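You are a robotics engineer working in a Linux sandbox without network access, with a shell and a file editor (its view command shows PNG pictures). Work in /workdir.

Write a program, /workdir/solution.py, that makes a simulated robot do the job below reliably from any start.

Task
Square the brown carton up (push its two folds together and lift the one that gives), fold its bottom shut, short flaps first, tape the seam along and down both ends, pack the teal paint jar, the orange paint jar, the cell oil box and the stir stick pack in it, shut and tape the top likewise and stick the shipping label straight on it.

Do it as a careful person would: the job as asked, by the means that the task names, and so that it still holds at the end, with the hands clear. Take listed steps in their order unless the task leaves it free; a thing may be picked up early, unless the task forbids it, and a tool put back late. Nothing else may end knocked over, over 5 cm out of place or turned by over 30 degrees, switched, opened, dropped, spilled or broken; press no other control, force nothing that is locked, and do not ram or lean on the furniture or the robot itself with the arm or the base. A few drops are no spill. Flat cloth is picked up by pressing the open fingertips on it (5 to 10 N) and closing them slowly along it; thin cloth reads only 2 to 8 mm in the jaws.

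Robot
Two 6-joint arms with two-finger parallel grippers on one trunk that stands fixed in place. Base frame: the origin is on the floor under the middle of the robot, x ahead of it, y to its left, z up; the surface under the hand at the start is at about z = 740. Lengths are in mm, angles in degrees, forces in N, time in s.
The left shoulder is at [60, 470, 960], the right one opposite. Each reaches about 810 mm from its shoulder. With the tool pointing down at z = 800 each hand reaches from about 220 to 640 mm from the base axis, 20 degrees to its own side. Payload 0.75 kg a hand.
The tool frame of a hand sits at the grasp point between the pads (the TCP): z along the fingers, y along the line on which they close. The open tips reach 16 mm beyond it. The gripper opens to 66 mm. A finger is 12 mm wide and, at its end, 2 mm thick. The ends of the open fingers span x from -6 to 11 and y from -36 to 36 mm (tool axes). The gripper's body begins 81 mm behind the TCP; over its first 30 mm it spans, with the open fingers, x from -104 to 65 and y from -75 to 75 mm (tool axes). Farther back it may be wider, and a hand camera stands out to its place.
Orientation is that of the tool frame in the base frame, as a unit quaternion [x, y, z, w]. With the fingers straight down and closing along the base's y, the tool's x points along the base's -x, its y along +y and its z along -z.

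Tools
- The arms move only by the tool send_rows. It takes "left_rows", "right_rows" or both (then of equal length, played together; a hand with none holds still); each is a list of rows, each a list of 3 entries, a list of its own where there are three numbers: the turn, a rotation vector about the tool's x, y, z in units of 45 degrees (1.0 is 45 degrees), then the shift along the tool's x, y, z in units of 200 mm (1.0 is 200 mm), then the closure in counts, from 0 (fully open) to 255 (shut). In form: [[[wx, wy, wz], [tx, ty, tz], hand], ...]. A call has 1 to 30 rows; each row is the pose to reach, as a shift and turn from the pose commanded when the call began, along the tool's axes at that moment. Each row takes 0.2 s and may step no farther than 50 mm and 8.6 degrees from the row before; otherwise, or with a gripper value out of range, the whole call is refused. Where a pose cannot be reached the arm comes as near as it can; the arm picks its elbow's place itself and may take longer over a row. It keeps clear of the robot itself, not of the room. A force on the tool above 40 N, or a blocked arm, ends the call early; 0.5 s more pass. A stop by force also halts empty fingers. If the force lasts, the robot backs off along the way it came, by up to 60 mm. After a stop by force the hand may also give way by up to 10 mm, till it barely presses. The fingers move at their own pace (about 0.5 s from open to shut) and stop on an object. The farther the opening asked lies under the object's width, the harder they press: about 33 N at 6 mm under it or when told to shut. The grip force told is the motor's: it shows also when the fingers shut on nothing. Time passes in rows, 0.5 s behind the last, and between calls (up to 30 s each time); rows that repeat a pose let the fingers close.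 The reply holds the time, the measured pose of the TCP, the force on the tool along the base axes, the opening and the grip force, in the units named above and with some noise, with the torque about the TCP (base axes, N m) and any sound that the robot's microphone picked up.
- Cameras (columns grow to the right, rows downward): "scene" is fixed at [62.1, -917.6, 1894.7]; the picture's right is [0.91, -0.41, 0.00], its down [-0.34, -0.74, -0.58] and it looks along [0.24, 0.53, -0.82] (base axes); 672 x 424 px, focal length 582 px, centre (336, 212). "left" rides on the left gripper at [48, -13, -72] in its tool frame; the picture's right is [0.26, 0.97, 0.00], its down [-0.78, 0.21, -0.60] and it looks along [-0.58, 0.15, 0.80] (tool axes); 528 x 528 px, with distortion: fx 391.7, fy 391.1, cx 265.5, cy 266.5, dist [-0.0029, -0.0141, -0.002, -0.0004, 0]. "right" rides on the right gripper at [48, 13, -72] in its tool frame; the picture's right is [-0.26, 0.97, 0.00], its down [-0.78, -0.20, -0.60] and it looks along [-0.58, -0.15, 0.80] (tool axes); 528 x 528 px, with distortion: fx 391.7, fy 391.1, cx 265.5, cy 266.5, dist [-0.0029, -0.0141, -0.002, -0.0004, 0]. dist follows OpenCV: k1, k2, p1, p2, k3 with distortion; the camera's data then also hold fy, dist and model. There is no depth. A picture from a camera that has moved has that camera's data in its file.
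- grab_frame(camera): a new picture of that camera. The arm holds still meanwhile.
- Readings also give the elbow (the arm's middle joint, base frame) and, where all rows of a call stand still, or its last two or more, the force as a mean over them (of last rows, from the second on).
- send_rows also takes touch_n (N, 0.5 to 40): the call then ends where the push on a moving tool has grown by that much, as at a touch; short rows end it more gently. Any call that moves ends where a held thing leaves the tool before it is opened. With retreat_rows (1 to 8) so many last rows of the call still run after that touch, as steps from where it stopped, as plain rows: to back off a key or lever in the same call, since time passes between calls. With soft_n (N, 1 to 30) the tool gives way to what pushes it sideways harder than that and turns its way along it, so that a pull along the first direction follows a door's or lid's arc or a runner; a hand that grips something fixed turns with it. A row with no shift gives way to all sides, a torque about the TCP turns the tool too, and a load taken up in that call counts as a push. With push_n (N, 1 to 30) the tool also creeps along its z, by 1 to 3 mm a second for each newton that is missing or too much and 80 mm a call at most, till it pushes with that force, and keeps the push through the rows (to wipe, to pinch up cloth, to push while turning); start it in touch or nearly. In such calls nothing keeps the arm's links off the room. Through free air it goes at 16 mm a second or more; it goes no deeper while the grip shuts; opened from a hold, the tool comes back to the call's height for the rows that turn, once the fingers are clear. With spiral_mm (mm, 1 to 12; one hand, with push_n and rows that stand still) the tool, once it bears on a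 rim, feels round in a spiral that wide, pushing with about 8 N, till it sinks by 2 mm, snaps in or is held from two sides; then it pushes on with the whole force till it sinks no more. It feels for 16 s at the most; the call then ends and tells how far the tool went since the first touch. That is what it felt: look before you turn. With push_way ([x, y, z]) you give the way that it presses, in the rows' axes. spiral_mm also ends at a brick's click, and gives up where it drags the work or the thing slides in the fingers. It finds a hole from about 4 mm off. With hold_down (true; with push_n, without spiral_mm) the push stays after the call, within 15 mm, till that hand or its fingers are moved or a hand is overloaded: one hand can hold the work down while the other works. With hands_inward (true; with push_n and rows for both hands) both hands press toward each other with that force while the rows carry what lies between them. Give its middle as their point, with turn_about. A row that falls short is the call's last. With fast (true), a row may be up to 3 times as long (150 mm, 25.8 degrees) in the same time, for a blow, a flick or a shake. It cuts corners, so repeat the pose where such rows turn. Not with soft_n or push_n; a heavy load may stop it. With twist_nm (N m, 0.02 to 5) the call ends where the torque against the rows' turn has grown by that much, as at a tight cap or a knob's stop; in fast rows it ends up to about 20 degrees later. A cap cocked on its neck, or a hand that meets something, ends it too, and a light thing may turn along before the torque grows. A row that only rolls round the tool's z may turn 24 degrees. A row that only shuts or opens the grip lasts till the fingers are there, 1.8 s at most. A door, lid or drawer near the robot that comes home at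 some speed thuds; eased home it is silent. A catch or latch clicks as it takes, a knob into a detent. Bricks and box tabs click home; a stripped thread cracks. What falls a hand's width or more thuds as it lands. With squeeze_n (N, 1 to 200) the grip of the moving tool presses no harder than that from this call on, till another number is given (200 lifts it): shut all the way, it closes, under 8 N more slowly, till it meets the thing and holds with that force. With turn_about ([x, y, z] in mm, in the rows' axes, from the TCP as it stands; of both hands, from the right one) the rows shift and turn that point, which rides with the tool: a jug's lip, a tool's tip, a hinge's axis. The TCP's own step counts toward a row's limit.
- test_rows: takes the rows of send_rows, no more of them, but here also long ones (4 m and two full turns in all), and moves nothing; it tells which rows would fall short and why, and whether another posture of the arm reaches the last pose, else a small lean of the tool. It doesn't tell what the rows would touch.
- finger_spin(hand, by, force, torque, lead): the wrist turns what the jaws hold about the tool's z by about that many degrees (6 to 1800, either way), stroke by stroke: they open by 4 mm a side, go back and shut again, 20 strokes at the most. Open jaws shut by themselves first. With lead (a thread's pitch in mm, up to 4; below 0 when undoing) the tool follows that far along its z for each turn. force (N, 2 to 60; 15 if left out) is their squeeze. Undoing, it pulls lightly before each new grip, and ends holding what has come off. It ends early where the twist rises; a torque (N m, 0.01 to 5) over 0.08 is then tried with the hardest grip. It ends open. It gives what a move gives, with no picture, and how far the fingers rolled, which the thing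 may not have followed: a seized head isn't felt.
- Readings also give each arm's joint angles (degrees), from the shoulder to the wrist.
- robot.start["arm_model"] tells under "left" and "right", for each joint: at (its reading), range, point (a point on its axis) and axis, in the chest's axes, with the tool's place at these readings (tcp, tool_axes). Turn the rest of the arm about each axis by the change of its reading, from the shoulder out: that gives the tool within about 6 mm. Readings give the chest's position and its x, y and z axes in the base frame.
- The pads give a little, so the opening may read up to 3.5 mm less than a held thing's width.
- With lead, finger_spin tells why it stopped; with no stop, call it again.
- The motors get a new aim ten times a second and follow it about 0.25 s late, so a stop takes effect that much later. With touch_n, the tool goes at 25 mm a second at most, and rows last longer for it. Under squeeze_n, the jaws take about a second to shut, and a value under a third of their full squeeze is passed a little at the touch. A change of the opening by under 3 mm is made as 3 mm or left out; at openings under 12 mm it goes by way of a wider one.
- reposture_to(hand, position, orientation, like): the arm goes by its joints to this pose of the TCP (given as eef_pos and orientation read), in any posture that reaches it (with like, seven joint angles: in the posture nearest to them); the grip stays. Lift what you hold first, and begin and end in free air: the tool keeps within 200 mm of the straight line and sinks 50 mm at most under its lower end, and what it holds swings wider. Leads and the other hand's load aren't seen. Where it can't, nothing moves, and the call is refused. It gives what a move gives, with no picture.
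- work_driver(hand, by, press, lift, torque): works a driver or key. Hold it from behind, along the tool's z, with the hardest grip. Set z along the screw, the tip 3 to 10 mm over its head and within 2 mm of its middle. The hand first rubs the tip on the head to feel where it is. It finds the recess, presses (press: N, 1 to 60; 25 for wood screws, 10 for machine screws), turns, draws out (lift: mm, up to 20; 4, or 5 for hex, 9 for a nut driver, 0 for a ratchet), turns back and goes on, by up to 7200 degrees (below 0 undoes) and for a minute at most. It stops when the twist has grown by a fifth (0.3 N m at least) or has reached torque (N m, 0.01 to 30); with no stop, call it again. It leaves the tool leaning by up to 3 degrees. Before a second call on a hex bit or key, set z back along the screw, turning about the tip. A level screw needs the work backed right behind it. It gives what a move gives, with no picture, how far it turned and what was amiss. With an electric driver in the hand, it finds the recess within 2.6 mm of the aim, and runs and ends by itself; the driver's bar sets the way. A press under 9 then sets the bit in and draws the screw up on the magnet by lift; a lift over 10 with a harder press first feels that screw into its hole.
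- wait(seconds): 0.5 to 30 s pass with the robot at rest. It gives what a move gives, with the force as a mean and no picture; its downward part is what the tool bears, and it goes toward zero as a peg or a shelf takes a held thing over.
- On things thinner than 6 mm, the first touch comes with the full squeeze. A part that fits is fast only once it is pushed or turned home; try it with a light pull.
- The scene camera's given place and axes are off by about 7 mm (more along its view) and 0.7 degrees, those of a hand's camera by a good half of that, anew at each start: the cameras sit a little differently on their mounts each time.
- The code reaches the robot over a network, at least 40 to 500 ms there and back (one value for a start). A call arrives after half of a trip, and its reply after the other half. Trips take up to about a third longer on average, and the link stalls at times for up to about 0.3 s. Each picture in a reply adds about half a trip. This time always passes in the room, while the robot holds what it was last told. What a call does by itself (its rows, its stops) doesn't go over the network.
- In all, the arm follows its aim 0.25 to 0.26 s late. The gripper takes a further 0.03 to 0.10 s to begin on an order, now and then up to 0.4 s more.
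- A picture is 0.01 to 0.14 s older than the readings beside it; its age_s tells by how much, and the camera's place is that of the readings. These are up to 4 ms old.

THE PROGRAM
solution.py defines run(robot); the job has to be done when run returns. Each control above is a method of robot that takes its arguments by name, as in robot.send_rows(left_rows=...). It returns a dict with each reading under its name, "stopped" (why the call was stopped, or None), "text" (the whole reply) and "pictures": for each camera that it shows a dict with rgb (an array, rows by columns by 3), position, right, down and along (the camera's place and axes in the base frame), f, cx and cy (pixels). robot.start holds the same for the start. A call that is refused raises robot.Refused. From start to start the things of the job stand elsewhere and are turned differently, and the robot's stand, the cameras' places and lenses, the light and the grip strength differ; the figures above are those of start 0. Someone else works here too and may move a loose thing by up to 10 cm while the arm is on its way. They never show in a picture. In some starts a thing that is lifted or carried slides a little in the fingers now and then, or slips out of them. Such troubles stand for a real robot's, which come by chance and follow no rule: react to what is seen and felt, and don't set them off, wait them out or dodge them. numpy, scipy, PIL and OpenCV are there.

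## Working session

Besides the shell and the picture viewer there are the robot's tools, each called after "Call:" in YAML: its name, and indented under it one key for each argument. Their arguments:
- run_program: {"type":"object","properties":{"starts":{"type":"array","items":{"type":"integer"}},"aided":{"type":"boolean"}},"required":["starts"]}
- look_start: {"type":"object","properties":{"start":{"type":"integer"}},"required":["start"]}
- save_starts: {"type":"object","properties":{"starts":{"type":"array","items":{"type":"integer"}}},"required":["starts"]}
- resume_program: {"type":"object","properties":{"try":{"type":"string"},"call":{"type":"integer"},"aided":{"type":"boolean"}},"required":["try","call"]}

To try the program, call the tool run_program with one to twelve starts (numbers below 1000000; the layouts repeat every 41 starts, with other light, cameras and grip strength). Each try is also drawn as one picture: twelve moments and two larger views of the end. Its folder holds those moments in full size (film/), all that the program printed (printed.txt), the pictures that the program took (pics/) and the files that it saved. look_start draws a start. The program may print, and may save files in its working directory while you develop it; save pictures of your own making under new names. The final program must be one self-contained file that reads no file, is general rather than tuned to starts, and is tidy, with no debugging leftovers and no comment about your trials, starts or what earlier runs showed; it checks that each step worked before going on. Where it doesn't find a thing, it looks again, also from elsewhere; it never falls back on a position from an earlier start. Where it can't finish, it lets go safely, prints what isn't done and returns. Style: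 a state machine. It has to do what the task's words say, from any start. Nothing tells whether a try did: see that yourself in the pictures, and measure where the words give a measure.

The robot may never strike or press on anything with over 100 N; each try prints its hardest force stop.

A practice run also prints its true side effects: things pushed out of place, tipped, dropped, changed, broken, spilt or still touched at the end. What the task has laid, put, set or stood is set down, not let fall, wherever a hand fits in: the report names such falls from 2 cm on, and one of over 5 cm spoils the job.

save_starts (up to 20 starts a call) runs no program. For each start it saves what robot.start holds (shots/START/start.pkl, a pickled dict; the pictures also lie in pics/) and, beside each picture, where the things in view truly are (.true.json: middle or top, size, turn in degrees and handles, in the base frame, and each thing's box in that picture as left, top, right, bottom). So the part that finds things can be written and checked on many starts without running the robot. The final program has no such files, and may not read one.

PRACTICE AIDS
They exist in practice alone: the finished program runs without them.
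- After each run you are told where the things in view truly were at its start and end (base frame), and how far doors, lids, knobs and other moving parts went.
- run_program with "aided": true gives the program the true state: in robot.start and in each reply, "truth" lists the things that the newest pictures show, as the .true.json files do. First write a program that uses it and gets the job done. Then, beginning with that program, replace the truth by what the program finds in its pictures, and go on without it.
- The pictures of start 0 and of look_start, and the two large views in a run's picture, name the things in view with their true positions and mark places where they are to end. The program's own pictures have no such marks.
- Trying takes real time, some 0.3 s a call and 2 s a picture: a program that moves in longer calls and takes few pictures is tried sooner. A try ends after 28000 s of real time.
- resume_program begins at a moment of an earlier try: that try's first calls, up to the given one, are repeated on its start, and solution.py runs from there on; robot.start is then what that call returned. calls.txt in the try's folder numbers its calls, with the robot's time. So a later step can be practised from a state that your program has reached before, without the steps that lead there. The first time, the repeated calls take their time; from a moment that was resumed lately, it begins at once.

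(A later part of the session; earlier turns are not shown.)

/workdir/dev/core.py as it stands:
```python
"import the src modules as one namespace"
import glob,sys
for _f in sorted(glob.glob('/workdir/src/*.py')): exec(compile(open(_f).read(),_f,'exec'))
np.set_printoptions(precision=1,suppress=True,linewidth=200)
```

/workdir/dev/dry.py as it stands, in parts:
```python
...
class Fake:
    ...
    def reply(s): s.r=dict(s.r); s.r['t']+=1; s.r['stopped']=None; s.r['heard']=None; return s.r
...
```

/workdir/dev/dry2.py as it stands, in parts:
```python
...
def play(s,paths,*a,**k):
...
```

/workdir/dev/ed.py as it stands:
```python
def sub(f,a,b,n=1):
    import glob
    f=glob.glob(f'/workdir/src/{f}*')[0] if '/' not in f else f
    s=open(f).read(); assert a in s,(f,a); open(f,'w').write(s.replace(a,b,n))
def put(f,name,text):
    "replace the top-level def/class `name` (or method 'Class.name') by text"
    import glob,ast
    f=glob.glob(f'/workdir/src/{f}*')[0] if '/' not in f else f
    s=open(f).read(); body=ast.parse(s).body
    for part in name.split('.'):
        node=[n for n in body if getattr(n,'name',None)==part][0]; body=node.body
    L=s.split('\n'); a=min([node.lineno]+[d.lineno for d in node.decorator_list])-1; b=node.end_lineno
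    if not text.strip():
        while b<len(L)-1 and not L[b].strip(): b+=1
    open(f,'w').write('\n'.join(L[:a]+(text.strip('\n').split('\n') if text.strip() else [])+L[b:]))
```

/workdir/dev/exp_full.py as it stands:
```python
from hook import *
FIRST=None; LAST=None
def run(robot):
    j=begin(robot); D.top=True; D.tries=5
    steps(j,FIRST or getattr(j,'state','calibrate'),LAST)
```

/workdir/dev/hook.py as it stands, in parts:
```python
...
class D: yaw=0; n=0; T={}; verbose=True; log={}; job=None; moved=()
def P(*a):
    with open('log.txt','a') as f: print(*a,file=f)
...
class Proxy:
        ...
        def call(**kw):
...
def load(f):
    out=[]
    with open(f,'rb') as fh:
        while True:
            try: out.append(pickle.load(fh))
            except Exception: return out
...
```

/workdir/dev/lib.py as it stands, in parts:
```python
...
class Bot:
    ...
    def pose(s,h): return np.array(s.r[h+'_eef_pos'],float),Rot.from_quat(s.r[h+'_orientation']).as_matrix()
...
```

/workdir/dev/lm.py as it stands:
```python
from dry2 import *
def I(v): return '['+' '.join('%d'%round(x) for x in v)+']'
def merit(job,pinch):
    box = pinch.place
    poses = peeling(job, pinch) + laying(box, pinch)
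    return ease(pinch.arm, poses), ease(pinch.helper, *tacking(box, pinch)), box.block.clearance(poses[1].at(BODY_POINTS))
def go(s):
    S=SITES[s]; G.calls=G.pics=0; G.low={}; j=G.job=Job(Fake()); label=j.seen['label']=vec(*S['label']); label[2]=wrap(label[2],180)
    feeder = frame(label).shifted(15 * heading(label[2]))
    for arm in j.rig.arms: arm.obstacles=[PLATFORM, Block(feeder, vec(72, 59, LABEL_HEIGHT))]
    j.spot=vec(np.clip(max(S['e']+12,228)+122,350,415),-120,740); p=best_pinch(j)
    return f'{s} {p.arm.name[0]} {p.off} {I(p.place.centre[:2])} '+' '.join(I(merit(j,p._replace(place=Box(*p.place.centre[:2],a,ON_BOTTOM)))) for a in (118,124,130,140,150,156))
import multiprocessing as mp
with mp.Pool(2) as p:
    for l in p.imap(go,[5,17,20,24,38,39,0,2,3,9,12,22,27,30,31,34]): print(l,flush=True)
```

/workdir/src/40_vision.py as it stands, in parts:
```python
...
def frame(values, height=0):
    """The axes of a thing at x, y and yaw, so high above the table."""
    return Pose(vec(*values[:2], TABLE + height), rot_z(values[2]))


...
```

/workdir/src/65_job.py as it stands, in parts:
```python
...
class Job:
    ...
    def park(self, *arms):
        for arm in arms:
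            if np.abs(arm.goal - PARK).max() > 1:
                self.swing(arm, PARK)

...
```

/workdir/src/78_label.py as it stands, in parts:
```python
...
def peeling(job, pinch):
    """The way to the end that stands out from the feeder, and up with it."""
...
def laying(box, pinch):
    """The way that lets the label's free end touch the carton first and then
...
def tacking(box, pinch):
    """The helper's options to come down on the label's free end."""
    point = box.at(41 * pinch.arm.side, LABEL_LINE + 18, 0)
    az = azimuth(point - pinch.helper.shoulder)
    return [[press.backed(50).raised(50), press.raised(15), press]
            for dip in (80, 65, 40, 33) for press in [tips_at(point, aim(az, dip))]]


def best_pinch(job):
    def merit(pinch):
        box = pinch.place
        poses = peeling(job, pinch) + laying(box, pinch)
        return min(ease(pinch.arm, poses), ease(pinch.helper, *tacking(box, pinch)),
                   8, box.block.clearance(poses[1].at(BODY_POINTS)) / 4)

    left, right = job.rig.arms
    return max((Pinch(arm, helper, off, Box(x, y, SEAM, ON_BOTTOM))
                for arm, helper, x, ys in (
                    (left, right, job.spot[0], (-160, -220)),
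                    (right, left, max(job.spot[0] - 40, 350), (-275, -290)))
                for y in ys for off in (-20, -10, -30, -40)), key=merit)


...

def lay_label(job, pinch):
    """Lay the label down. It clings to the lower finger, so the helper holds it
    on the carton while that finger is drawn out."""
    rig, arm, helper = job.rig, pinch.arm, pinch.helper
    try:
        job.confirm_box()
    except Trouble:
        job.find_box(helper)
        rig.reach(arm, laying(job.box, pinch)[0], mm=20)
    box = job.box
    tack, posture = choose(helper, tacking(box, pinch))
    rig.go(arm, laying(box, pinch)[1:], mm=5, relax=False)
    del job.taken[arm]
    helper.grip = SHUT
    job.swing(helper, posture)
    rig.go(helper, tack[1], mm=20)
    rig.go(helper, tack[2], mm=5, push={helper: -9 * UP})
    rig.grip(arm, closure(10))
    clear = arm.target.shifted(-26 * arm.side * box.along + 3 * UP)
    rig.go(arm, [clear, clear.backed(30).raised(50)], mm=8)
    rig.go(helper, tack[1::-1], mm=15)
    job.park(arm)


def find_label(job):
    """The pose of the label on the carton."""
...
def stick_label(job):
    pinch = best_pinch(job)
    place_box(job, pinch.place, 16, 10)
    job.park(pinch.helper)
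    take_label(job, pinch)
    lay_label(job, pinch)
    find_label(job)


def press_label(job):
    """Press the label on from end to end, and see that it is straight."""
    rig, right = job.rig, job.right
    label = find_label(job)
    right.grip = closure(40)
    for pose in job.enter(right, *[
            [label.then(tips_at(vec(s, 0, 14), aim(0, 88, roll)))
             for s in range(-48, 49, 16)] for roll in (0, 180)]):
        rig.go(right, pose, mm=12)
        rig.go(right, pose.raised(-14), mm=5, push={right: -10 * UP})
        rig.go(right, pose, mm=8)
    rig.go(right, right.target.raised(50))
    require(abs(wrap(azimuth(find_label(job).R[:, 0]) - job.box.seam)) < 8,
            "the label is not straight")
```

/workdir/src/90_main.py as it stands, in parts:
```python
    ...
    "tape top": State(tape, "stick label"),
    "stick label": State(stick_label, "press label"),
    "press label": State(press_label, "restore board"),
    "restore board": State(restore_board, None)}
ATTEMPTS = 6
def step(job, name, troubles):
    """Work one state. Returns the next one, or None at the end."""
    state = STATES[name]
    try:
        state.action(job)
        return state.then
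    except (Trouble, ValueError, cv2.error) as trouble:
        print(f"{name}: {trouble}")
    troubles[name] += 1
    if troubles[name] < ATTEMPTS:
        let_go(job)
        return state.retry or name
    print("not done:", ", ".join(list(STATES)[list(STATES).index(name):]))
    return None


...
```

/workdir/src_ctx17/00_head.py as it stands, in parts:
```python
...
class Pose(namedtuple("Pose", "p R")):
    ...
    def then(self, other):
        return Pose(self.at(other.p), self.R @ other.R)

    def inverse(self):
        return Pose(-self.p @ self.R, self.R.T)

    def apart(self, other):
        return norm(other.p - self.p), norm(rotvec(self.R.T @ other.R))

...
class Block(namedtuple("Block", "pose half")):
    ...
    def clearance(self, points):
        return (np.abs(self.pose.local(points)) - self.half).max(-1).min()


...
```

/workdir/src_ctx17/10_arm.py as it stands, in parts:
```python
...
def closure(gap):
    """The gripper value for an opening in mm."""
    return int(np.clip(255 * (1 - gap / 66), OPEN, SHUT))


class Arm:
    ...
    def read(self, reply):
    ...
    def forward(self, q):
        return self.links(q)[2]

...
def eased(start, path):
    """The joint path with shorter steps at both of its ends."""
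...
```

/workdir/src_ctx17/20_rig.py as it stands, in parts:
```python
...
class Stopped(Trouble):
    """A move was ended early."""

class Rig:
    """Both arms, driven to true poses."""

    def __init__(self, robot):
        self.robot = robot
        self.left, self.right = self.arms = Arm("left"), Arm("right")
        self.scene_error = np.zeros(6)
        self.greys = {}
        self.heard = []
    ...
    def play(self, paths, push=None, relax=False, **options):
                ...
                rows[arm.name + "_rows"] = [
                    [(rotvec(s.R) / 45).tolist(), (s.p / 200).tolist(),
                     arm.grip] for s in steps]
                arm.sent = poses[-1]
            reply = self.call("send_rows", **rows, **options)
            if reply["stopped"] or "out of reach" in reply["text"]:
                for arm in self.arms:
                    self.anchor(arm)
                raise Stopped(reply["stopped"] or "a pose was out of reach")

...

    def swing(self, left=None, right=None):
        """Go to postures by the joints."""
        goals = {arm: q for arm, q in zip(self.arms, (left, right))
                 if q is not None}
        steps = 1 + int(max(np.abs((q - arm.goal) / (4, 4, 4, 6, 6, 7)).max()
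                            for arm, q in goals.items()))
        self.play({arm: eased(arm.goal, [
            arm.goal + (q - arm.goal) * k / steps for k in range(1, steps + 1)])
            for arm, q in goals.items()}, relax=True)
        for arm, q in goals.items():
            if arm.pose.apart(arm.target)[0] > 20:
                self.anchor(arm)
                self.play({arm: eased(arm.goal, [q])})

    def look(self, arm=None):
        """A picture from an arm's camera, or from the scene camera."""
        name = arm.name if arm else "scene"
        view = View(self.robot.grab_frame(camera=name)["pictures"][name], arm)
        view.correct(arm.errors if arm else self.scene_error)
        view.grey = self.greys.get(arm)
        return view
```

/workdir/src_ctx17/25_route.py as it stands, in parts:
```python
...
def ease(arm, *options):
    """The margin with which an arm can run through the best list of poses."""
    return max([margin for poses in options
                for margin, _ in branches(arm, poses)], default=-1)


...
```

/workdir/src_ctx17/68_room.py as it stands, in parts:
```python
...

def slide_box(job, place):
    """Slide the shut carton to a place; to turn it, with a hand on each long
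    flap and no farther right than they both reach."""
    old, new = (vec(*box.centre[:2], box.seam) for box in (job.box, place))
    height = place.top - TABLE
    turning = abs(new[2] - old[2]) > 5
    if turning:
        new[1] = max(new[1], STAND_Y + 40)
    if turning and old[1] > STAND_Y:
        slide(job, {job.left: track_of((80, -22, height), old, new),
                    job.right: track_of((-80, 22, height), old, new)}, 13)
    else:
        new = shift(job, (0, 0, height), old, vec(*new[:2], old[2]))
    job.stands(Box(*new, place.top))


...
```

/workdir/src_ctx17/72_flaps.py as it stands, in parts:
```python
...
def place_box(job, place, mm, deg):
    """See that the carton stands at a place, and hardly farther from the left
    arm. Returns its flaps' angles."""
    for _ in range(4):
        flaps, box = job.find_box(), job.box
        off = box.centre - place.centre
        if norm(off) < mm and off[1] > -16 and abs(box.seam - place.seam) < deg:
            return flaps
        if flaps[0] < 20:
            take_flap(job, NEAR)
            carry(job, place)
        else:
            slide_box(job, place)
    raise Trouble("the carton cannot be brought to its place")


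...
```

```bash
cd /workdir/dev && sed -i 's/\[5,17,20,24,38,39,0,2,3,9,12,22,27,30,31,34\]/range(41)/; s/(118,124,130,140,150,156)/(130,140)/' lm.py && python3 lm.py > /tmp/lm0.txt; python3 - <<'E'
from ed import *
sub('78','''    return max((Pinch(arm, helper, off, Box(x, y, SEAM, ON_BOTTOM))
                for arm, helper, x, ys in (
                    (left, right, job.spot[0], (-160, -220)),
                    (right, left, max(job.spot[0] - 40, 350), (-275, -290)))
''','''    return max((Pinch(arm, helper, off, Box(x, y, seam, ON_BOTTOM))
                for arm, helper, x, ys, seam in (
                    (left, right, job.spot[0], (-160, -220), SEAM),
                    (right, left, max(job.spot[0] - 40, 350), (-275, -290), SEAM - 5))
''')
sub('78','place_box(job, pinch.place, 16, 10)','place_box(job, pinch.place, 16, 12)')
sub('78','''    rig.go(helper, tack[1::-1], mm=15)
    job.park(arm)
''','''    rig.go(helper, tack[1::-1], mm=15)
    job.park(arm)
''')
sub('78','''    lay_label(job, pinch)
    find_label(job)
''','''    lay_label(job, pinch)
''')
sub('78','''    label = find_label(job)
    right.grip = closure(40)''','''    label = frame(job.seen[STUCK.name], job.box.top - TABLE)
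    right.grip = closure(40)''')
sub('90','''    "stick label": State(stick_label, "press label"),
    "press label": State(press_label, "restore board"),
''','''    "stick label": State(stick_label, "check label", "check label"),
    "check label": State(find_label, "press label", "stick label"),
    "press label": State(press_label, "restore board", "check label"),
''')
sub('90','''    print("not done:", ", ".join(list(STATES)[list(STATES).index(name):]))
''','''    names = list(STATES)
    first = min(names.index(name), names.index(state.retry or name))
    print("not done:", ", ".join(names[first:]))
''')
sub('68','def slide_box(job, place):','def slide_box(job, place, turning):')
sub('68','    turning = abs(new[2] - old[2]) > 5\n','')
sub('72','''        off = box.centre - place.centre
        if norm(off) < mm and off[1] > -16 and abs(box.seam - place.seam) < deg:''','''        off, askew = box.centre - place.centre, abs(box.seam - place.seam)
        if norm(off) < mm and off[1] > -16 and askew < deg:''')
sub('72','slide_box(job, place)','slide_box(job, place, askew > deg - 1)')
sub('20','''class Rig:''','''class FellShort(Stopped):
    """An arm did not get to a pose."""


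class Rig:''')
sub('20','''                raise Stopped(reply["stopped"] or "a pose was out of reach")''','''                raise (Stopped(reply["stopped"]) if reply["stopped"]
                       else FellShort("a pose was out of reach"))''')
E
python3 lm.py > /tmp/lm1.txt; diff /tmp/lm0.txt /tmp/lm1.txt; grep -n 'slide_box\|give_up\|anchor' ../src/*.py
```

```text
28c28
< 27 l -40 [354 -220] [4 49 18] [7 49 32]
---
> 27 r -20 [350 -275] [10 11 27] [4 12 41]
../src/10_arm.py:151:    def give_up(self):
../src/20_rig.py:42:    def anchor(self, arm):
../src/20_rig.py:44:        arm.give_up()
../src/20_rig.py:84:                    self.anchor(arm)
../src/20_rig.py:175:                self.anchor(arm)
../src/30_calib.py:224:        rig.anchor(arm)
../src/30_calib.py:244:        rig.anchor(arm)
../src/68_room.py:55:def slide_box(job, place, turning):
../src/72_flaps.py:162:            slide_box(job, place, askew > deg - 1)
```

```bash
cd /workdir/dev && python3 - <<'E'
from ed import *
put('20','Rig.anchor','''
    def reposture(self, arm, q):
        """Command a posture absolutely. False if the robot refuses."""
        command = arm.command(q)
        place, axes = arm.stand.inverse().then(command)
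        try:
            self.call("reposture_to", hand=arm.name, position=place.tolist(),
                      orientation=Rotation.from_matrix(axes).as_quat().tolist(),
                      like=np.insert(q - arm.offset, 2, 0).tolist())
        except Stopped:
            return False
        arm.goal, arm.sent = q, command
        return True

    def anchor(self, arm):
        """Aim at where the arm is, with no lead, so that rows start from there."""
        arm.bias, arm.lean = np.zeros((2, 6))
        arm.goal, arm.push = arm.q, np.zeros(3)
        if not self.reposture(arm, arm.q):
            arm.sent = arm.told
''')
put('10','Arm.give_up','')
put('20','Rig.swing','''
    def swing(self, left=None, right=None):
        """Go to postures by the joints. Where rows fall short, as they may at a
        straight wrist, a share of the way is commanded absolutely."""
        goals = {arm: q for arm, q in zip(self.arms, (left, right))
                 if q is not None}
        for share in (.2, .4, 1, 1):
            steps = 1 + int(max(np.abs((q - arm.goal) / (4, 4, 4, 6, 6, 7)).max()
                                for arm, q in goals.items()))
            with suppress(FellShort):
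                self.play({
                    arm: eased(arm.goal, list(np.linspace(arm.goal, q, steps + 1)[1:]))
                    for arm, q in goals.items()}, relax=True)
            goals = {arm: q for arm, q in goals.items()
                     if max(arm.pose.apart(arm.forward(q))) > 20}
            if not goals:
                return
            for arm, q in goals.items():
                self.reposture(arm, arm.q + share * (q - arm.q))
        raise FellShort("a posture was out of reach")
''')
put('78','best_pinch','''
def best_pinch(job, places):
    """The pinch with the most margin, for pairs of a hand and a carton's place."""
    def merit(pinch):
        box = pinch.place
        poses = peeling(job, pinch) + laying(box, pinch)
        return min(ease(pinch.arm, poses), ease(pinch.helper, *tacking(box, pinch)),
                   8, box.block.clearance(poses[1].at(BODY_POINTS)) / 4)

    return max((Pinch(arm, helper, off, place) for arm, place in places
                for helper in job.rig.arms if helper is not arm
                for off in (-20, -30, -10, -40)), key=merit)


def label_places(job):
    x = job.spot[0]
    return ([(job.left, Box(x, y, SEAM, ON_BOTTOM)) for y in (-160, -220)]
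            + [(job.right, Box(max(x - 40, 350), y, SEAM - 5, ON_BOTTOM))
               for y in (-275, -290)])
''')
sub('78','''    pinch = best_pinch(job)
    place_box(job, pinch.place, 16, 12)
''','''    planned = best_pinch(job, label_places(job))
    place_box(job, planned.place, 16, 12)
    pinch = best_pinch(job, [(planned.arm, job.box)])
''')
E
sed -i 's/p=best_pinch(j)$/p=best_pinch(j,label_places(j))/; s/I(merit(j,p._replace(place=Box(\*p.place.centre\[:2\],a,ON_BOTTOM)))) for a in (130,140)/str(b.off)+I(merit(j,b)) for a in (-12,12) for b in [best_pinch(j,[(p.arm,Box(*p.place.centre[:2],p.place.seam+a,ON_BOTTOM))])]/' lm.py && python3 lm.py | awk '{printf "%s | ", $0} NR%3==0{print ""}'
cat > exp.py <<'E'
from hook import *
def run(robot):
    px=Proxy(robot); px.start=dict(robot.start,pictures=pickle.load(open('/workdir/shots/0/start.pkl','rb'))['pictures'])
    j=D.job=Job(px); rig=j.rig; L=j.left
    rig.anchor(L); rig.anchor(j.right); P('q',L.q.round(1)); q0=L.q.copy()
    rig.swing(right=PARK)
    for d in (0,1,-1,2,-2,3,-3):
        rig.swing(left=PARK); P('q',L.q.round(1))
        rig.swing(left=q0+vec(0,-2,0,d,0,0)); P('q',L.q.round(1))
    rng=np.random.default_rng(0)
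    for k in range(60):
        q=vec(rng.uniform(10,50),rng.uniform(-20,5),rng.uniform(80,110),rng.uniform(-120,120),(-1)**k*rng.uniform(10,70),rng.uniform(-150,150))
        try: rig.swing(left=q)
        except Trouble as t: P('TROUBLE',t)
        if abs(L.q-q).max()>3: P('off',I(q),I(L.q))
E
```

```text
0 l -20 [357 -160] -20[21 44 54] -20[21 41 100] | 1 l -20 [350 -160] -20[23 45 117] -20[14 42 170] | 2 l -20 [350 -160] -20[17 45 74] -20[14 42 106] | 
3 l -20 [411 -160] -20[19 37 57] -20[20 36 108] | 4 l -20 [402 -160] -20[20 38 78] -20[23 36 137] | 5 r -30 [350 -275] -30[8 10 33] -30[6 13 67] | 
6 l -20 [350 -160] -20[22 45 80] -20[14 42 133] | 7 l -20 [350 -160] -20[23 45 94] -20[14 42 162] | 8 l -20 [350 -160] -20[22 45 43] -20[14 42 87] | 
9 l -40 [357 -160] -40[13 44 20] -30[18 41 43] | 10 l -20 [360 -160] -20[22 43 94] -20[24 41 160] | 11 l -20 [357 -160] -20[22 44 38] -20[21 41 84] | 
12 l -40 [354 -220] -30[12 49 20] -30[12 48 48] | 13 l -20 [402 -160] -20[22 38 118] -20[23 36 188] | 14 l -20 [350 -160] -20[22 45 64] -20[14 42 113] | 
15 l -20 [350 -160] -20[21 45 54] -20[14 42 89] | 16 l -20 [350 -160] -20[20 45 87] -20[14 42 134] | 17 r -30 [350 -275] -30[9 10 34] -30[6 13 67] | 
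18 l -20 [402 -160] -20[20 38 65] -20[23 36 115] | 19 l -40 [351 -160] -40[14 44 14] -40[16 42 51] | 20 r -40 [371 -275] -40[10 7 24] -40[10 11 35] | 
21 l -20 [360 -160] -20[22 43 98] -20[22 41 147] | 22 l -30 [381 -220] -30[3 46 32] -30[12 45 65] | 23 l -30 [354 -160] -40[13 44 34] -20[17 42 41] | 
24 r -30 [350 -275] -30[7 10 13] -30[6 13 52] | 25 l -30 [360 -160] -40[12 43 37] -20[17 41 46] | 26 l -40 [360 -160] -40[12 43 24] -30[19 41 48] | 
27 r -20 [350 -275] -20[10 10 16] -30[2 13 72] | 28 l -20 [405 -160] -20[20 37 81] -20[22 35 141] | 29 l -20 [411 -160] -20[22 37 111] -20[23 36 167] | 
30 l -20 [415 -160] -20[16 36 37] -20[16 36 76] | 31 l -40 [369 -160] -40[11 42 25] -30[14 40 41] | 32 l -20 [354 -160] -20[23 44 108] -20[18 42 177] | 
33 l -20 [350 -160] -30[15 45 41] -20[14 42 56] | 34 l -30 [351 -220] -30[9 49 21] -30[9 49 51] | 35 l -20 [369 -160] -30[22 42 47] -20[23 40 69] | 
36 l -20 [354 -160] -20[23 44 169] -20[18 42 247] | 37 l -40 [369 -160] -40[11 42 27] -20[17 40 34] | 38 r -40 [362 -290] -40[12 4 39] -40[10 8 38] | 
39 r -30 [350 -275] -30[13 10 36] -40[8 13 61] | 40 l -20 [369 -160] -20[22 42 65] -20[24 40 118] | 
```

Call:
resume_program:
  try: "143_start221"
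  call: 897

```text
start 221: the program ran to its end; ended at 2007 s after 117 calls; force stops 0; side effects: order board was pushed out of place; picture: runs/146_start221/film.png
truly, at the start (base frame, mm): brown carton middle [468.0, -153.0, 742.0], turned -79.0 degrees; teal paint jar middle [484.0, 148.0, 769.0], turned -104.0 degrees; brown carton inside top [424.0, -161.0, 818.0], turned -79.0 degrees; orange paint jar middle [460.0, 51.0, 769.0], turned -104.0 degrees; cell oil box middle [391.0, 187.0, 766.0], turned -104.0 degrees; stir stick pack middle [366.0, 87.0, 761.0], turned -104.0 degrees; shipping label middle [603.0, 58.0, 815.0], turned -96.0 degrees; brown carton left bottom flap middle [378.0, -139.0, 748.0], turned to 0.0 degrees (shut 90.0, open 0.0); brown carton front bottom flap middle [380.0, -170.0, 742.0], turned to 0.0 degrees (shut 90.0, open 0.0); order board middle [419.0, 113.0, 744.0], turned -104.0 degrees; brown carton left wall middle [462.0, -123.0, 748.0], turned to 2.0 degrees (shut 90.0, open 0.0); brown carton back bottom flap middle [409.0, -317.0, 751.0], turned to 0.0 degrees (shut 90.0, open 0.0); brown carton right bottom flap middle [419.0, -346.0, 744.0], turned to -0.0 degrees (shut 90.0, open 0.0); brown carton back wall middle [496.0, -300.0, 751.0], turned to 178.0 degrees (shut 90.0, open 0.0); brown carton left top flap middle [545.0, -107.0, 748.0], turned to 0.0 degrees (shut 90.0, open 0.0); brown carton front top flap middle [555.0, -136.0, 742.0], turned to 0.0 degrees (shut 90.0, open 0.0)
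truly, at the end (base frame, mm): brown carton middle [454.0, -103.0, 792.0], turned -37.0 degrees; teal paint jar middle [449.0, -138.0, 767.0], turned -53.0 degrees; orange paint jar middle [402.0, -193.0, 766.0], turned 125.0 degrees; cell oil box middle [393.0, -189.0, 805.0], turned 143.0 degrees; stir stick pack middle [387.0, -125.0, 760.0], turned -128.0 degrees; shipping label middle [429.0, -140.0, 846.0], turned -128.0 degrees; brown carton back top flap middle [384.0, -195.0, 843.0], turned to 90.4 degrees (shut 90.0, open 0.0); red tape gun middle [524.0, -520.0, 777.0], turned 15.0 degrees; brown carton right top flap middle [462.0, -206.0, 838.0], turned to 92.0 degrees (shut 90.0, open 0.0); brown carton back wall middle [361.0, -225.0, 792.0], turned to 90.3 degrees (shut 90.0, open 0.0); tape gun board middle [520.0, -532.0, 744.0], turned -78.0 degrees; brown carton right wall middle [492.0, -229.0, 792.0], turned to 89.7 degrees (shut 90.0, open 0.0)
truly, parts that move: brown carton left bottom flap turns from 90 (shut) to 0 (open) degrees: 0 at the start, 0 to 157.8 on the way, 89.7 at the end; brown carton front bottom flap turns from 90 (shut) to 0 (open) degrees: 0 at the start, -2.1 to 90.5 on the way, 90 at the end; brown carton left wall turns from 90 (shut) to 0 (open) degrees: 2 at the start, 2 to 135 on the way, 89.7 at the end; brown carton back bottom flap turns from 90 (shut) to 0 (open) degrees: 0 at the start, -16.7 to 90.5 on the way, 90 at the end; brown carton right bottom flap turns from 90 (shut) to 0 (open) degrees: -0 at the start, -0 to 168.5 on the way, 89.7 at the end; brown carton back wall turns from 90 (shut) to 0 (open) degrees: 178 at the start, 45 to 178 on the way, 90.3 at the end; brown carton left top flap turns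 from 90 (shut) to 0 (open) degrees: 0 at the start, 0 to 158.7 on the way, 91.4 at the end; brown carton front top flap turns from 90 (shut) to 0 (open) degrees: 0 at the start, -1.8 to 90.5 on the way, 90.4 at the end
```

```bash
cd /workdir && grep -E 'SHORT|TROUBLE|off|^q' runs/146_start221/log.txt | cut -c1-150 | head -60; grep -c reposture runs/146_start221/calls.txt; cat dev/exp.py | head -60
```

```text
q [ 65.   29.8 103.1  12.6 -23.7  80.7]
q [  0.  -24.7 105.2  -0.1  75.3   0. ]
q [ 64.9  27.8 102.7  12.4 -23.5  81.3]
q [  0.2 -24.8 105.5  -0.2  75.3   0.1]
q [ 64.9  27.7 103.2  13.7 -24.1  80.8]
q [ -0.3 -25.2 105.4   0.2  74.9  -0.4]
q [ 65.   27.6 102.7  12.2 -23.3  80.3]
q [  0.3 -24.8 105.9  -0.4  74.4   0.3]
q [ 64.9  28.  102.4  15.3 -23.7  80.1]
q [  0.3 -25.  105.6  -0.2  74.8   0.1]
q [ 64.9  27.6 103.   10.9 -23.8  80.8]
    SHORT 14 ["left hand out of reach, approached as far as the arm can: row 6 (row 6: the arm can't take that pose from this posture; short by 36.0 m
q [ -0.  -25.  105.3   0.2  74.8   0.1]
q [ 64.9  27.6 103.3  15.9 -23.8  80.7]
q [  0.4 -25.  105.5  -0.3  74.7   0.3]
q [ 65.1  27.6 102.8  10.2 -23.5  80.7]
    SHORT 55 ["left hand out of reach, approached as far as the arm can: row 6 (row 6: the arm can't take that pose from this posture; short by 5.0 mm
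    SHORT 84 ["left hand out of reach, approached as far as the arm can: row 14 (row 14: the arm can't take that pose from this posture; short by 7.0 
15
from hook import *
def run(robot):
    px=Proxy(robot); px.start=dict(robot.start,pictures=pickle.load(open('/workdir/shots/0/start.pkl','rb'))['pictures'])
    j=D.job=Job(px); rig=j.rig; L=j.left
    rig.anchor(L); rig.anchor(j.right); P('q',L.q.round(1)); q0=L.q.copy()
    rig.swing(right=PARK)
    for d in (0,1,-1,2,-2,3,-3):
        rig.swing(left=PARK); P('q',L.q.round(1))
        rig.swing(left=q0+vec(0,-2,0,d,0,0)); P('q',L.q.round(1))
    rng=np.random.default_rng(0)
    for k in range(60):
        q=vec(rng.uniform(10,50),rng.uniform(-20,5),rng.uniform(80,110),rng.uniform(-120,120),(-1)**k*rng.uniform(10,70),rng.uniform(-150,150))
        try: rig.swing(left=q)
        except Trouble as t: P('TROUBLE',t)
        if abs(L.q-q).max()>3: P('off',I(q),I(L.q))
```

```bash
cd /workdir && cat src/20_rig.py
```

```text
# ---------------------------------------------------------------- moving

class Stopped(Trouble):
    """A move was ended early."""


class FellShort(Stopped):
    """An arm did not get to a pose."""


class Rig:
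    """Both arms, driven to true poses."""

    def __init__(self, robot):
        self.robot = robot
        self.left, self.right = self.arms = Arm("left"), Arm("right")
        self.scene_error = np.zeros(6)
        self.greys = {}
        self.heard = []
        self.take(robot.start)
        for arm in self.arms:
            arm.sent, arm.goal = arm.told, arm.q
            arm.mount = arm.told.inverse().then(
                camera_pose(robot.start["pictures"][arm.name]))

    def take(self, reply):
        self.reply = reply
        self.heard.append(str(reply.get("heard") or ""))
        for arm in self.arms:
            arm.read(reply)
        return reply

    def call(self, control, **arguments):
        try:
            return self.take(getattr(self.robot, control)(**arguments))
        except self.robot.Refused as refusal:
            raise Stopped(refusal) from None

    def wait(self):
        self.call("wait", seconds=.5)

    def reposture(self, arm, q):
        """Command a posture absolutely. False if the robot refuses."""
        command = arm.command(q)
        place, axes = arm.stand.inverse().then(command)
        try:
            self.call("reposture_to", hand=arm.name, position=place.tolist(),
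                      orientation=Rotation.from_matrix(axes).as_quat().tolist(),
                      like=np.insert(q - arm.offset, 2, 0).tolist())
        except Stopped:
            return False
        arm.goal, arm.sent = q, command
        return True

    def anchor(self, arm):
        """Aim at where the arm is, with no lead, so that rows start from there."""
        arm.bias, arm.lean = np.zeros((2, 6))
        arm.goal, arm.push = arm.q, np.zeros(3)
        if not self.reposture(arm, arm.q):
            arm.sent = arm.told

    def play(self, paths, push=None, relax=False, **options):
        """Run joint paths of equal length, {arm: [angles]}, together.

        push, {arm: force}, is built up on the way; relax lets former pushes
        and the learnt lead die away.
        """
        commands = []
        for arm, path in paths.items():
            poses, bias, before = [arm.sent], arm.bias, arm.push
            after = (push or {}).get(arm, before * (not relax))
            for k, q in enumerate(path, 1):
                share = k / len(path)
                arm.lean = np.clip(arm.lean + (q - arm.goal) / .1, -1, 1)
                arm.bias = bias * (1 - share * relax)
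                arm.push = before + share * (after - before)
                arm.goal = q
                poses.append(arm.command(q))
            commands.append(poses)
        commands = spread(commands, 48, 8.3)
        for first in range(0, len(commands[0]), 30):
            rows = {}
            for arm, poses in zip(paths, commands):
                poses = poses[first:first + 30]
                steps = [arm.sent.inverse().then(pose) for pose in poses]
                rows[arm.name + "_rows"] = [
                    [(rotvec(s.R) / 45).tolist(), (s.p / 200).tolist(),
                     arm.grip] for s in steps]
                arm.sent = poses[-1]
            reply = self.call("send_rows", **rows, **options)
            if reply["stopped"] or "out of reach" in reply["text"]:
                for arm in self.arms:
                    self.anchor(arm)
                raise (Stopped(reply["stopped"]) if reply["stopped"]
                       else FellShort("a pose was out of reach"))

    def plan(self, left, right, mm, deg):
        """Joint paths along straight lines through the waypoints."""
        ways = {arm: [arm.target] + ([way] if isinstance(way, Pose) else way)
                for arm, way in zip(self.arms, (left, right)) if way}
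        paths = {}
        for arm, poses in zip(ways, spread(list(ways.values()), mm, deg)):
            start = arm.follow(arm.q, [arm.target])
            arm.goal = start[0] if start else arm.goal
            paths[arm] = arm.follow(arm.goal, poses)
            if paths[arm] is None:
                raise Trouble(f"the {arm.name} arm cannot follow its path")
        joints = np.hstack([[arm.goal] + path for arm, path in paths.items()])
        joints = np.vstack([
            np.linspace(a, b, 2 + int(np.abs(b - a).max() / (1.5 * deg)))[1:]
            for a, b in zip(joints, joints[1:])])
        return dict(zip(paths, map(list, np.hsplit(joints, len(paths)))))

    def move(self, left=None, right=None, mm=30, deg=7, relax=True, **options):
        """Go through a pose or a list of poses with either arm or both."""
        paths = self.plan(left, right, mm, deg)
        self.play({arm: eased(arm.goal, path) for arm, path in paths.items()},
                  relax=relax, **options)

    def go(self, arm, way, **options):
        self.move(**{arm.name: way}, **options)

    def learn(self, arm, gain, keep_push=True):
        """Add a share of the joints' errors to the lead. With keep_push, what
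        would change the force of the push is left out."""
        error = arm.goal - arm.q
        if np.abs(error[[3, 5]]).max() > 12:
            wrong = arm.pose.inverse().then(arm.target)
            error = arm.nearby(arm.q, arm.pose.then(wrong)) - arm.q
        if keep_push and arm.push.any():
            load = arm.push @ arm.jacobian(arm.q, arm.pose.at(arm.pusher))[:3]
            give = COMPLIANCE * load
            error = error - give * (load @ error) / (load @ give)
        overshot = error * arm.lean < -.12
        arm.lean = np.where(np.abs(error) > .12, np.sign(error), arm.lean)
        arm.bias = arm.bias + gain * error * np.where(overshot, .5, 1)

    def settle(self, *arms, within=1.8, tries=1, gain=.9):
        """Close in on the poses aimed at."""
        for _ in range(tries):
            off = [arm for arm in arms if arm.lag > within]
            if not off:
                return
            for arm in off:
                self.learn(arm, gain, keep_push=False)
            self.play({arm: [arm.goal] * 2 for arm in off})

    def reach(self, arm, way, **options):
        self.go(arm, way, **options)
        self.settle(arm)

    def track(self, left=None, right=None, limit=26):
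        """Follow poses one by one against loads; False if they are too great."""
        ways = {arm: way for arm, way in zip(self.arms, (left, right)) if way}
        for i in range(max(map(len, ways.values()))):
            step = [way and way[min(i, len(way) - 1)] for way in (left, right)]
            self.play(self.plan(*step, 20, 6))
            if any(norm(arm.force) > limit or arm.lag > 25 for arm in ways):
                return False
            for arm in ways:
                self.learn(arm, .7)
        return True

    def grip(self, arm, value, **options):
        """Move the fingers, and wait until they are there or stand still."""
        arm.grip = value
        for _ in range(3):
            before = arm.gap
            self.play({arm: [arm.goal] * 3}, **options)
            if abs(closure(arm.gap) - value) < 14 or abs(arm.gap - before) < 1.5:
                return

    def swing(self, left=None, right=None):
        """Go to postures by the joints. Where rows fall short, as they may at a
        straight wrist, a share of the way is commanded absolutely."""
        goals = {arm: q for arm, q in zip(self.arms, (left, right))
                 if q is not None}
        for share in (.2, .4, 1, 1):
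            steps = 1 + int(max(np.abs((q - arm.goal) / (4, 4, 4, 6, 6, 7)).max()
                                for arm, q in goals.items()))
            with suppress(FellShort):
                self.play({
                    arm: eased(arm.goal, list(np.linspace(arm.goal, q, steps + 1)[1:]))
                    for arm, q in goals.items()}, relax=True)
            goals = {arm: q for arm, q in goals.items()
                     if max(arm.pose.apart(arm.forward(q))) > 20}
            if not goals:
                return
            for arm, q in goals.items():
                self.reposture(arm, arm.q + share * (q - arm.q))
        raise FellShort("a posture was out of reach")

    def look(self, arm=None):
        """A picture from an arm's camera, or from the scene camera."""
        name = arm.name if arm else "scene"
        view = View(self.robot.grab_frame(camera=name)["pictures"][name], arm)
        view.correct(arm.errors if arm else self.scene_error)
        view.grey = self.greys.get(arm)
        return view
```

```bash
cd /workdir && cp dev/exp_full.py dev/exp.py && cp -r src src_ctx18 && dev/build.sh final && wc -l solution.py && awk 'length>88' solution.py | wc -l && python -m pyflakes solution.py 2>&1 | head; python -c "
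import ast,re
s=open('solution.py').read()
t=ast.parse(s)
names=[n.name for n in ast.walk(t) if isinstance(n,(ast.FunctionDef,ast.ClassDef))]
for n in t.body:
    if isinstance(n,ast.Assign):
        for x in ast.walk(n.targets[0]):
            if isinstance(x,ast.Name): names.append(x.id)
for n in names:
    if len(re.findall(r'\b'+n+r'\b',s))<2: print('unused',n)
"; cat src/90_main.py
```

```text
  2547  13056 105191 solution.py
2547 solution.py
0
python3.13: No module named pyflakes


# ---------------------------------------------------------------- the states

def let_go(job):
    """Put back what the hands hold and take them clear of the work."""
    rig = job.rig
    job.taken = {arm: taken for arm, taken in job.taken.items()
                 if arm.gap > taken.gap / 2 - 2}
    for arm in rig.arms:
        if arm not in job.taken:
            arm.carry()
            with suppress(Trouble):
                rig.grip(arm, closure(arm.gap + 12), relax=True, squeeze_n=200)
    for arm in (job.right, job.left):
        steep = arm.target.R[2, 2] < -.8
        with suppress(Trouble):
            if arm.tips[2] < TABLE + 270 and not steep:
                rig.go(arm, arm.target.backed(45), mm=15)
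        with suppress(Trouble):
            while headroom(arm, arm.goal, job.heaps) < 10:
                rig.go(arm, arm.target.raised(50), mm=15)
        with suppress(Trouble):
            if arm in job.taken:
                job.put_back(arm)
            job.park(arm)


# What a state does, the next state, and the state to go on from after trouble.
State = namedtuple("State", "action then retry", defaults=[None])
STATES = {
    "calibrate": State(lambda job: calibrate(job.rig), "survey"),
    "survey": State(survey, "clear space"),
    "clear space": State(clear_space, "bring carton"),
    "bring carton": State(bring_flat, "square up"),
    "square up": State(open_carton, "stand up", "bring carton"),
    "stand up": State(stand_carton, "fold bottom short flaps"),
    "fold bottom short flaps": State(fold_shorts, "fold bottom long flaps"),
    "fold bottom long flaps": State(fold_longs, "tape bottom"),
    "tape bottom": State(tape, "turn over"),
    "turn over": State(turn_over, "pack teal jar"),
    "pack teal jar": State(partial(pack, good=GOODS[0]), "pack orange jar"),
    "pack orange jar": State(partial(pack, good=GOODS[1]), "pack cell oil"),
    "pack cell oil": State(partial(pack, good=GOODS[2]), "pack stir sticks"),
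    "pack stir sticks": State(partial(pack, good=GOODS[3]), "fold top short flaps"),
    "fold top short flaps": State(fold_shorts, "fold top long flaps"),
    "fold top long flaps": State(fold_longs, "tape top"),
    "tape top": State(tape, "stick label"),
    "stick label": State(stick_label, "check label", "check label"),
    "check label": State(find_label, "press label", "stick label"),
    "press label": State(press_label, "restore board", "check label"),
    "restore board": State(restore_board, None)}
ATTEMPTS = 6


def step(job, name, troubles):
    """Work one state. Returns the next one, or None at the end."""
    state = STATES[name]
    try:
        state.action(job)
        return state.then
    except (Trouble, ValueError, cv2.error) as trouble:
        print(f"{name}: {trouble}")
    troubles[name] += 1
    if troubles[name] < ATTEMPTS:
        let_go(job)
        return state.retry or name
    names = list(STATES)
    first = min(names.index(name), names.index(state.retry or name))
    print("not done:", ", ".join(names[first:]))
    return None


def run(robot):
    job, troubles = Job(robot), Counter()
    name = "calibrate"
    while name:
        name = step(job, name, troubles)
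    let_go(job)
```

```bash
cd /workdir && cat src/78_label.py
```

```text
# ---------------------------------------------------------------- the label

LABEL_LINE = 32         # beside the seam, on the far flap
PINCH = 48              # from the label's middle to where it is pinched
TWIST = -2.7            # the turn that the slanted pinch gives it

# Which hand takes the label and which one helps, how far the fingers point off
# the label's length, and a place for the carton that suits both hands.
Pinch = namedtuple("Pinch", "arm helper off place")


def peeling(job, pinch):
    """The way to the end that stands out from the feeder, and up with it."""
    label = frame(job.seen[LABEL.name], LABEL_HEIGHT)
    bite = label.then(Pose(vec(-PINCH, 0, 1),
                           aim(pinch.off, 22 + pinch.off / 10, -90)))
    return [bite.backed(8).shifted(label.R @ (-back, 0, up)) for back, up in (
        (35, 60), (30, 0), (0, 0), (10, 25), (30, 115))]


def laying(box, pinch):
    """The way that lets the label's free end touch the carton first and then
    lays the rest down taut."""
    side, off = pinch.arm.side, pinch.off
    return [Pose(box.at(side * (slack - PINCH), LABEL_LINE, h),
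                 rot_z(azimuth(side * box.along) - TWIST) @ rot_y(20)
                 @ rot_x(-lean * off) @ aim(off, 0, -90)).backed(8)
            for slack, h, lean in ((15, 85, 0), (15, 50, 0), (8, 35, .05),
                                   (3, 21, .13), (0, 8, .2))]


def tacking(box, pinch):
    """The helper's options to come down on the label's free end."""
    point = box.at(41 * pinch.arm.side, LABEL_LINE + 18, 0)
    az = azimuth(point - pinch.helper.shoulder)
    return [[press.backed(50).raised(50), press.raised(15), press]
            for dip in (80, 65, 40, 33) for press in [tips_at(point, aim(az, dip))]]


def best_pinch(job, places):
    """The pinch with the most margin, for pairs of a hand and a carton's place."""
    def merit(pinch):
        box = pinch.place
        poses = peeling(job, pinch) + laying(box, pinch)
        return min(ease(pinch.arm, poses), ease(pinch.helper, *tacking(box, pinch)),
                   8, box.block.clearance(poses[1].at(BODY_POINTS)) / 4)

    return max((Pinch(arm, helper, off, place) for arm, place in places
                for helper in job.rig.arms if helper is not arm
                for off in (-20, -30, -10, -40)), key=merit)


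def label_places(job):
    x = job.spot[0]
    return ([(job.left, Box(x, y, SEAM, ON_BOTTOM)) for y in (-160, -220)]
            + [(job.right, Box(max(x - 40, 350), y, SEAM - 5, ON_BOTTOM))
               for y in (-275, -290)])


def take_label(job, pinch):
    rig, arm = job.rig, pinch.arm
    job.find_again(LABEL, arm, distance=300)
    poses = peeling(job, pinch)
    require(job.box.block.clearance(poses[1].at(BODY_POINTS)) > 5,
            "the carton is in the way of the label")
    arm.grip = closure(24)
    job.enter(arm, poses + laying(job.box, pinch))
    above = arm.goal
    job.confirm(LABEL, arm, None, within=8)
    rig.reach(arm, poses[1], mm=15)
    rig.go(arm, poses[2], mm=8, relax=False)
    job.grasp(arm, above)
    rig.go(arm, poses[3], mm=5)
    rig.go(arm, poses[4], mm=10)
    rig.reach(arm, laying(job.box, pinch)[0], mm=20)
    require(fit(LABEL, job.seen[LABEL.name], [rig.look()], 8, 99).quality < .6,
            "the label has stayed on its feeder")


def lay_label(job, pinch):
    """Lay the label down. It clings to the lower finger, so the helper holds it
    on the carton while that finger is drawn out."""
    rig, arm, helper = job.rig, pinch.arm, pinch.helper
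    try:
        job.confirm_box()
    except Trouble:
        job.find_box(helper)
        rig.reach(arm, laying(job.box, pinch)[0], mm=20)
    box = job.box
    tack, posture = choose(helper, tacking(box, pinch))
    rig.go(arm, laying(box, pinch)[1:], mm=5, relax=False)
    del job.taken[arm]
    helper.grip = SHUT
    job.swing(helper, posture)
    rig.go(helper, tack[1], mm=20)
    rig.go(helper, tack[2], mm=5, push={helper: -9 * UP})
    rig.grip(arm, closure(10))
    clear = arm.target.shifted(-26 * arm.side * box.along + 3 * UP)
    rig.go(arm, [clear, clear.backed(30).raised(50)], mm=8)
    rig.go(helper, tack[1::-1], mm=15)
    job.park(arm)


def find_label(job):
    """The pose of the label on the carton."""
    job.park(job.left)
    job.find_box(job.right)
    box = job.box
    guess = *box.at(0, LABEL_LINE, 0)[:2], box.seam
    label = frame(job.locate(STUCK, guess, job.right, distance=300), box.top - TABLE)
    require(box.block.clearance(label.p - 20 * UP) < -15,
            "the label is not on the carton")
    return label


def stick_label(job):
    planned = best_pinch(job, label_places(job))
    place_box(job, planned.place, 16, 12)
    pinch = best_pinch(job, [(planned.arm, job.box)])
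    job.park(pinch.helper)
    take_label(job, pinch)
    lay_label(job, pinch)


def press_label(job):
    """Press the label on from end to end, and see that it is straight."""
    rig, right = job.rig, job.right
    label = frame(job.seen[STUCK.name], job.box.top - TABLE)
    right.grip = closure(40)
    for pose in job.enter(right, *[
            [label.then(tips_at(vec(s, 0, 14), aim(0, 88, roll)))
             for s in range(-48, 49, 16)] for roll in (0, 180)]):
        rig.go(right, pose, mm=12)
        rig.go(right, pose.raised(-14), mm=5, push={right: -10 * UP})
        rig.go(right, pose, mm=8)
    rig.go(right, right.target.raised(50))
    require(abs(wrap(azimuth(find_label(job).R[:, 0]) - job.box.seam)) < 8,
            "the label is not straight")
```

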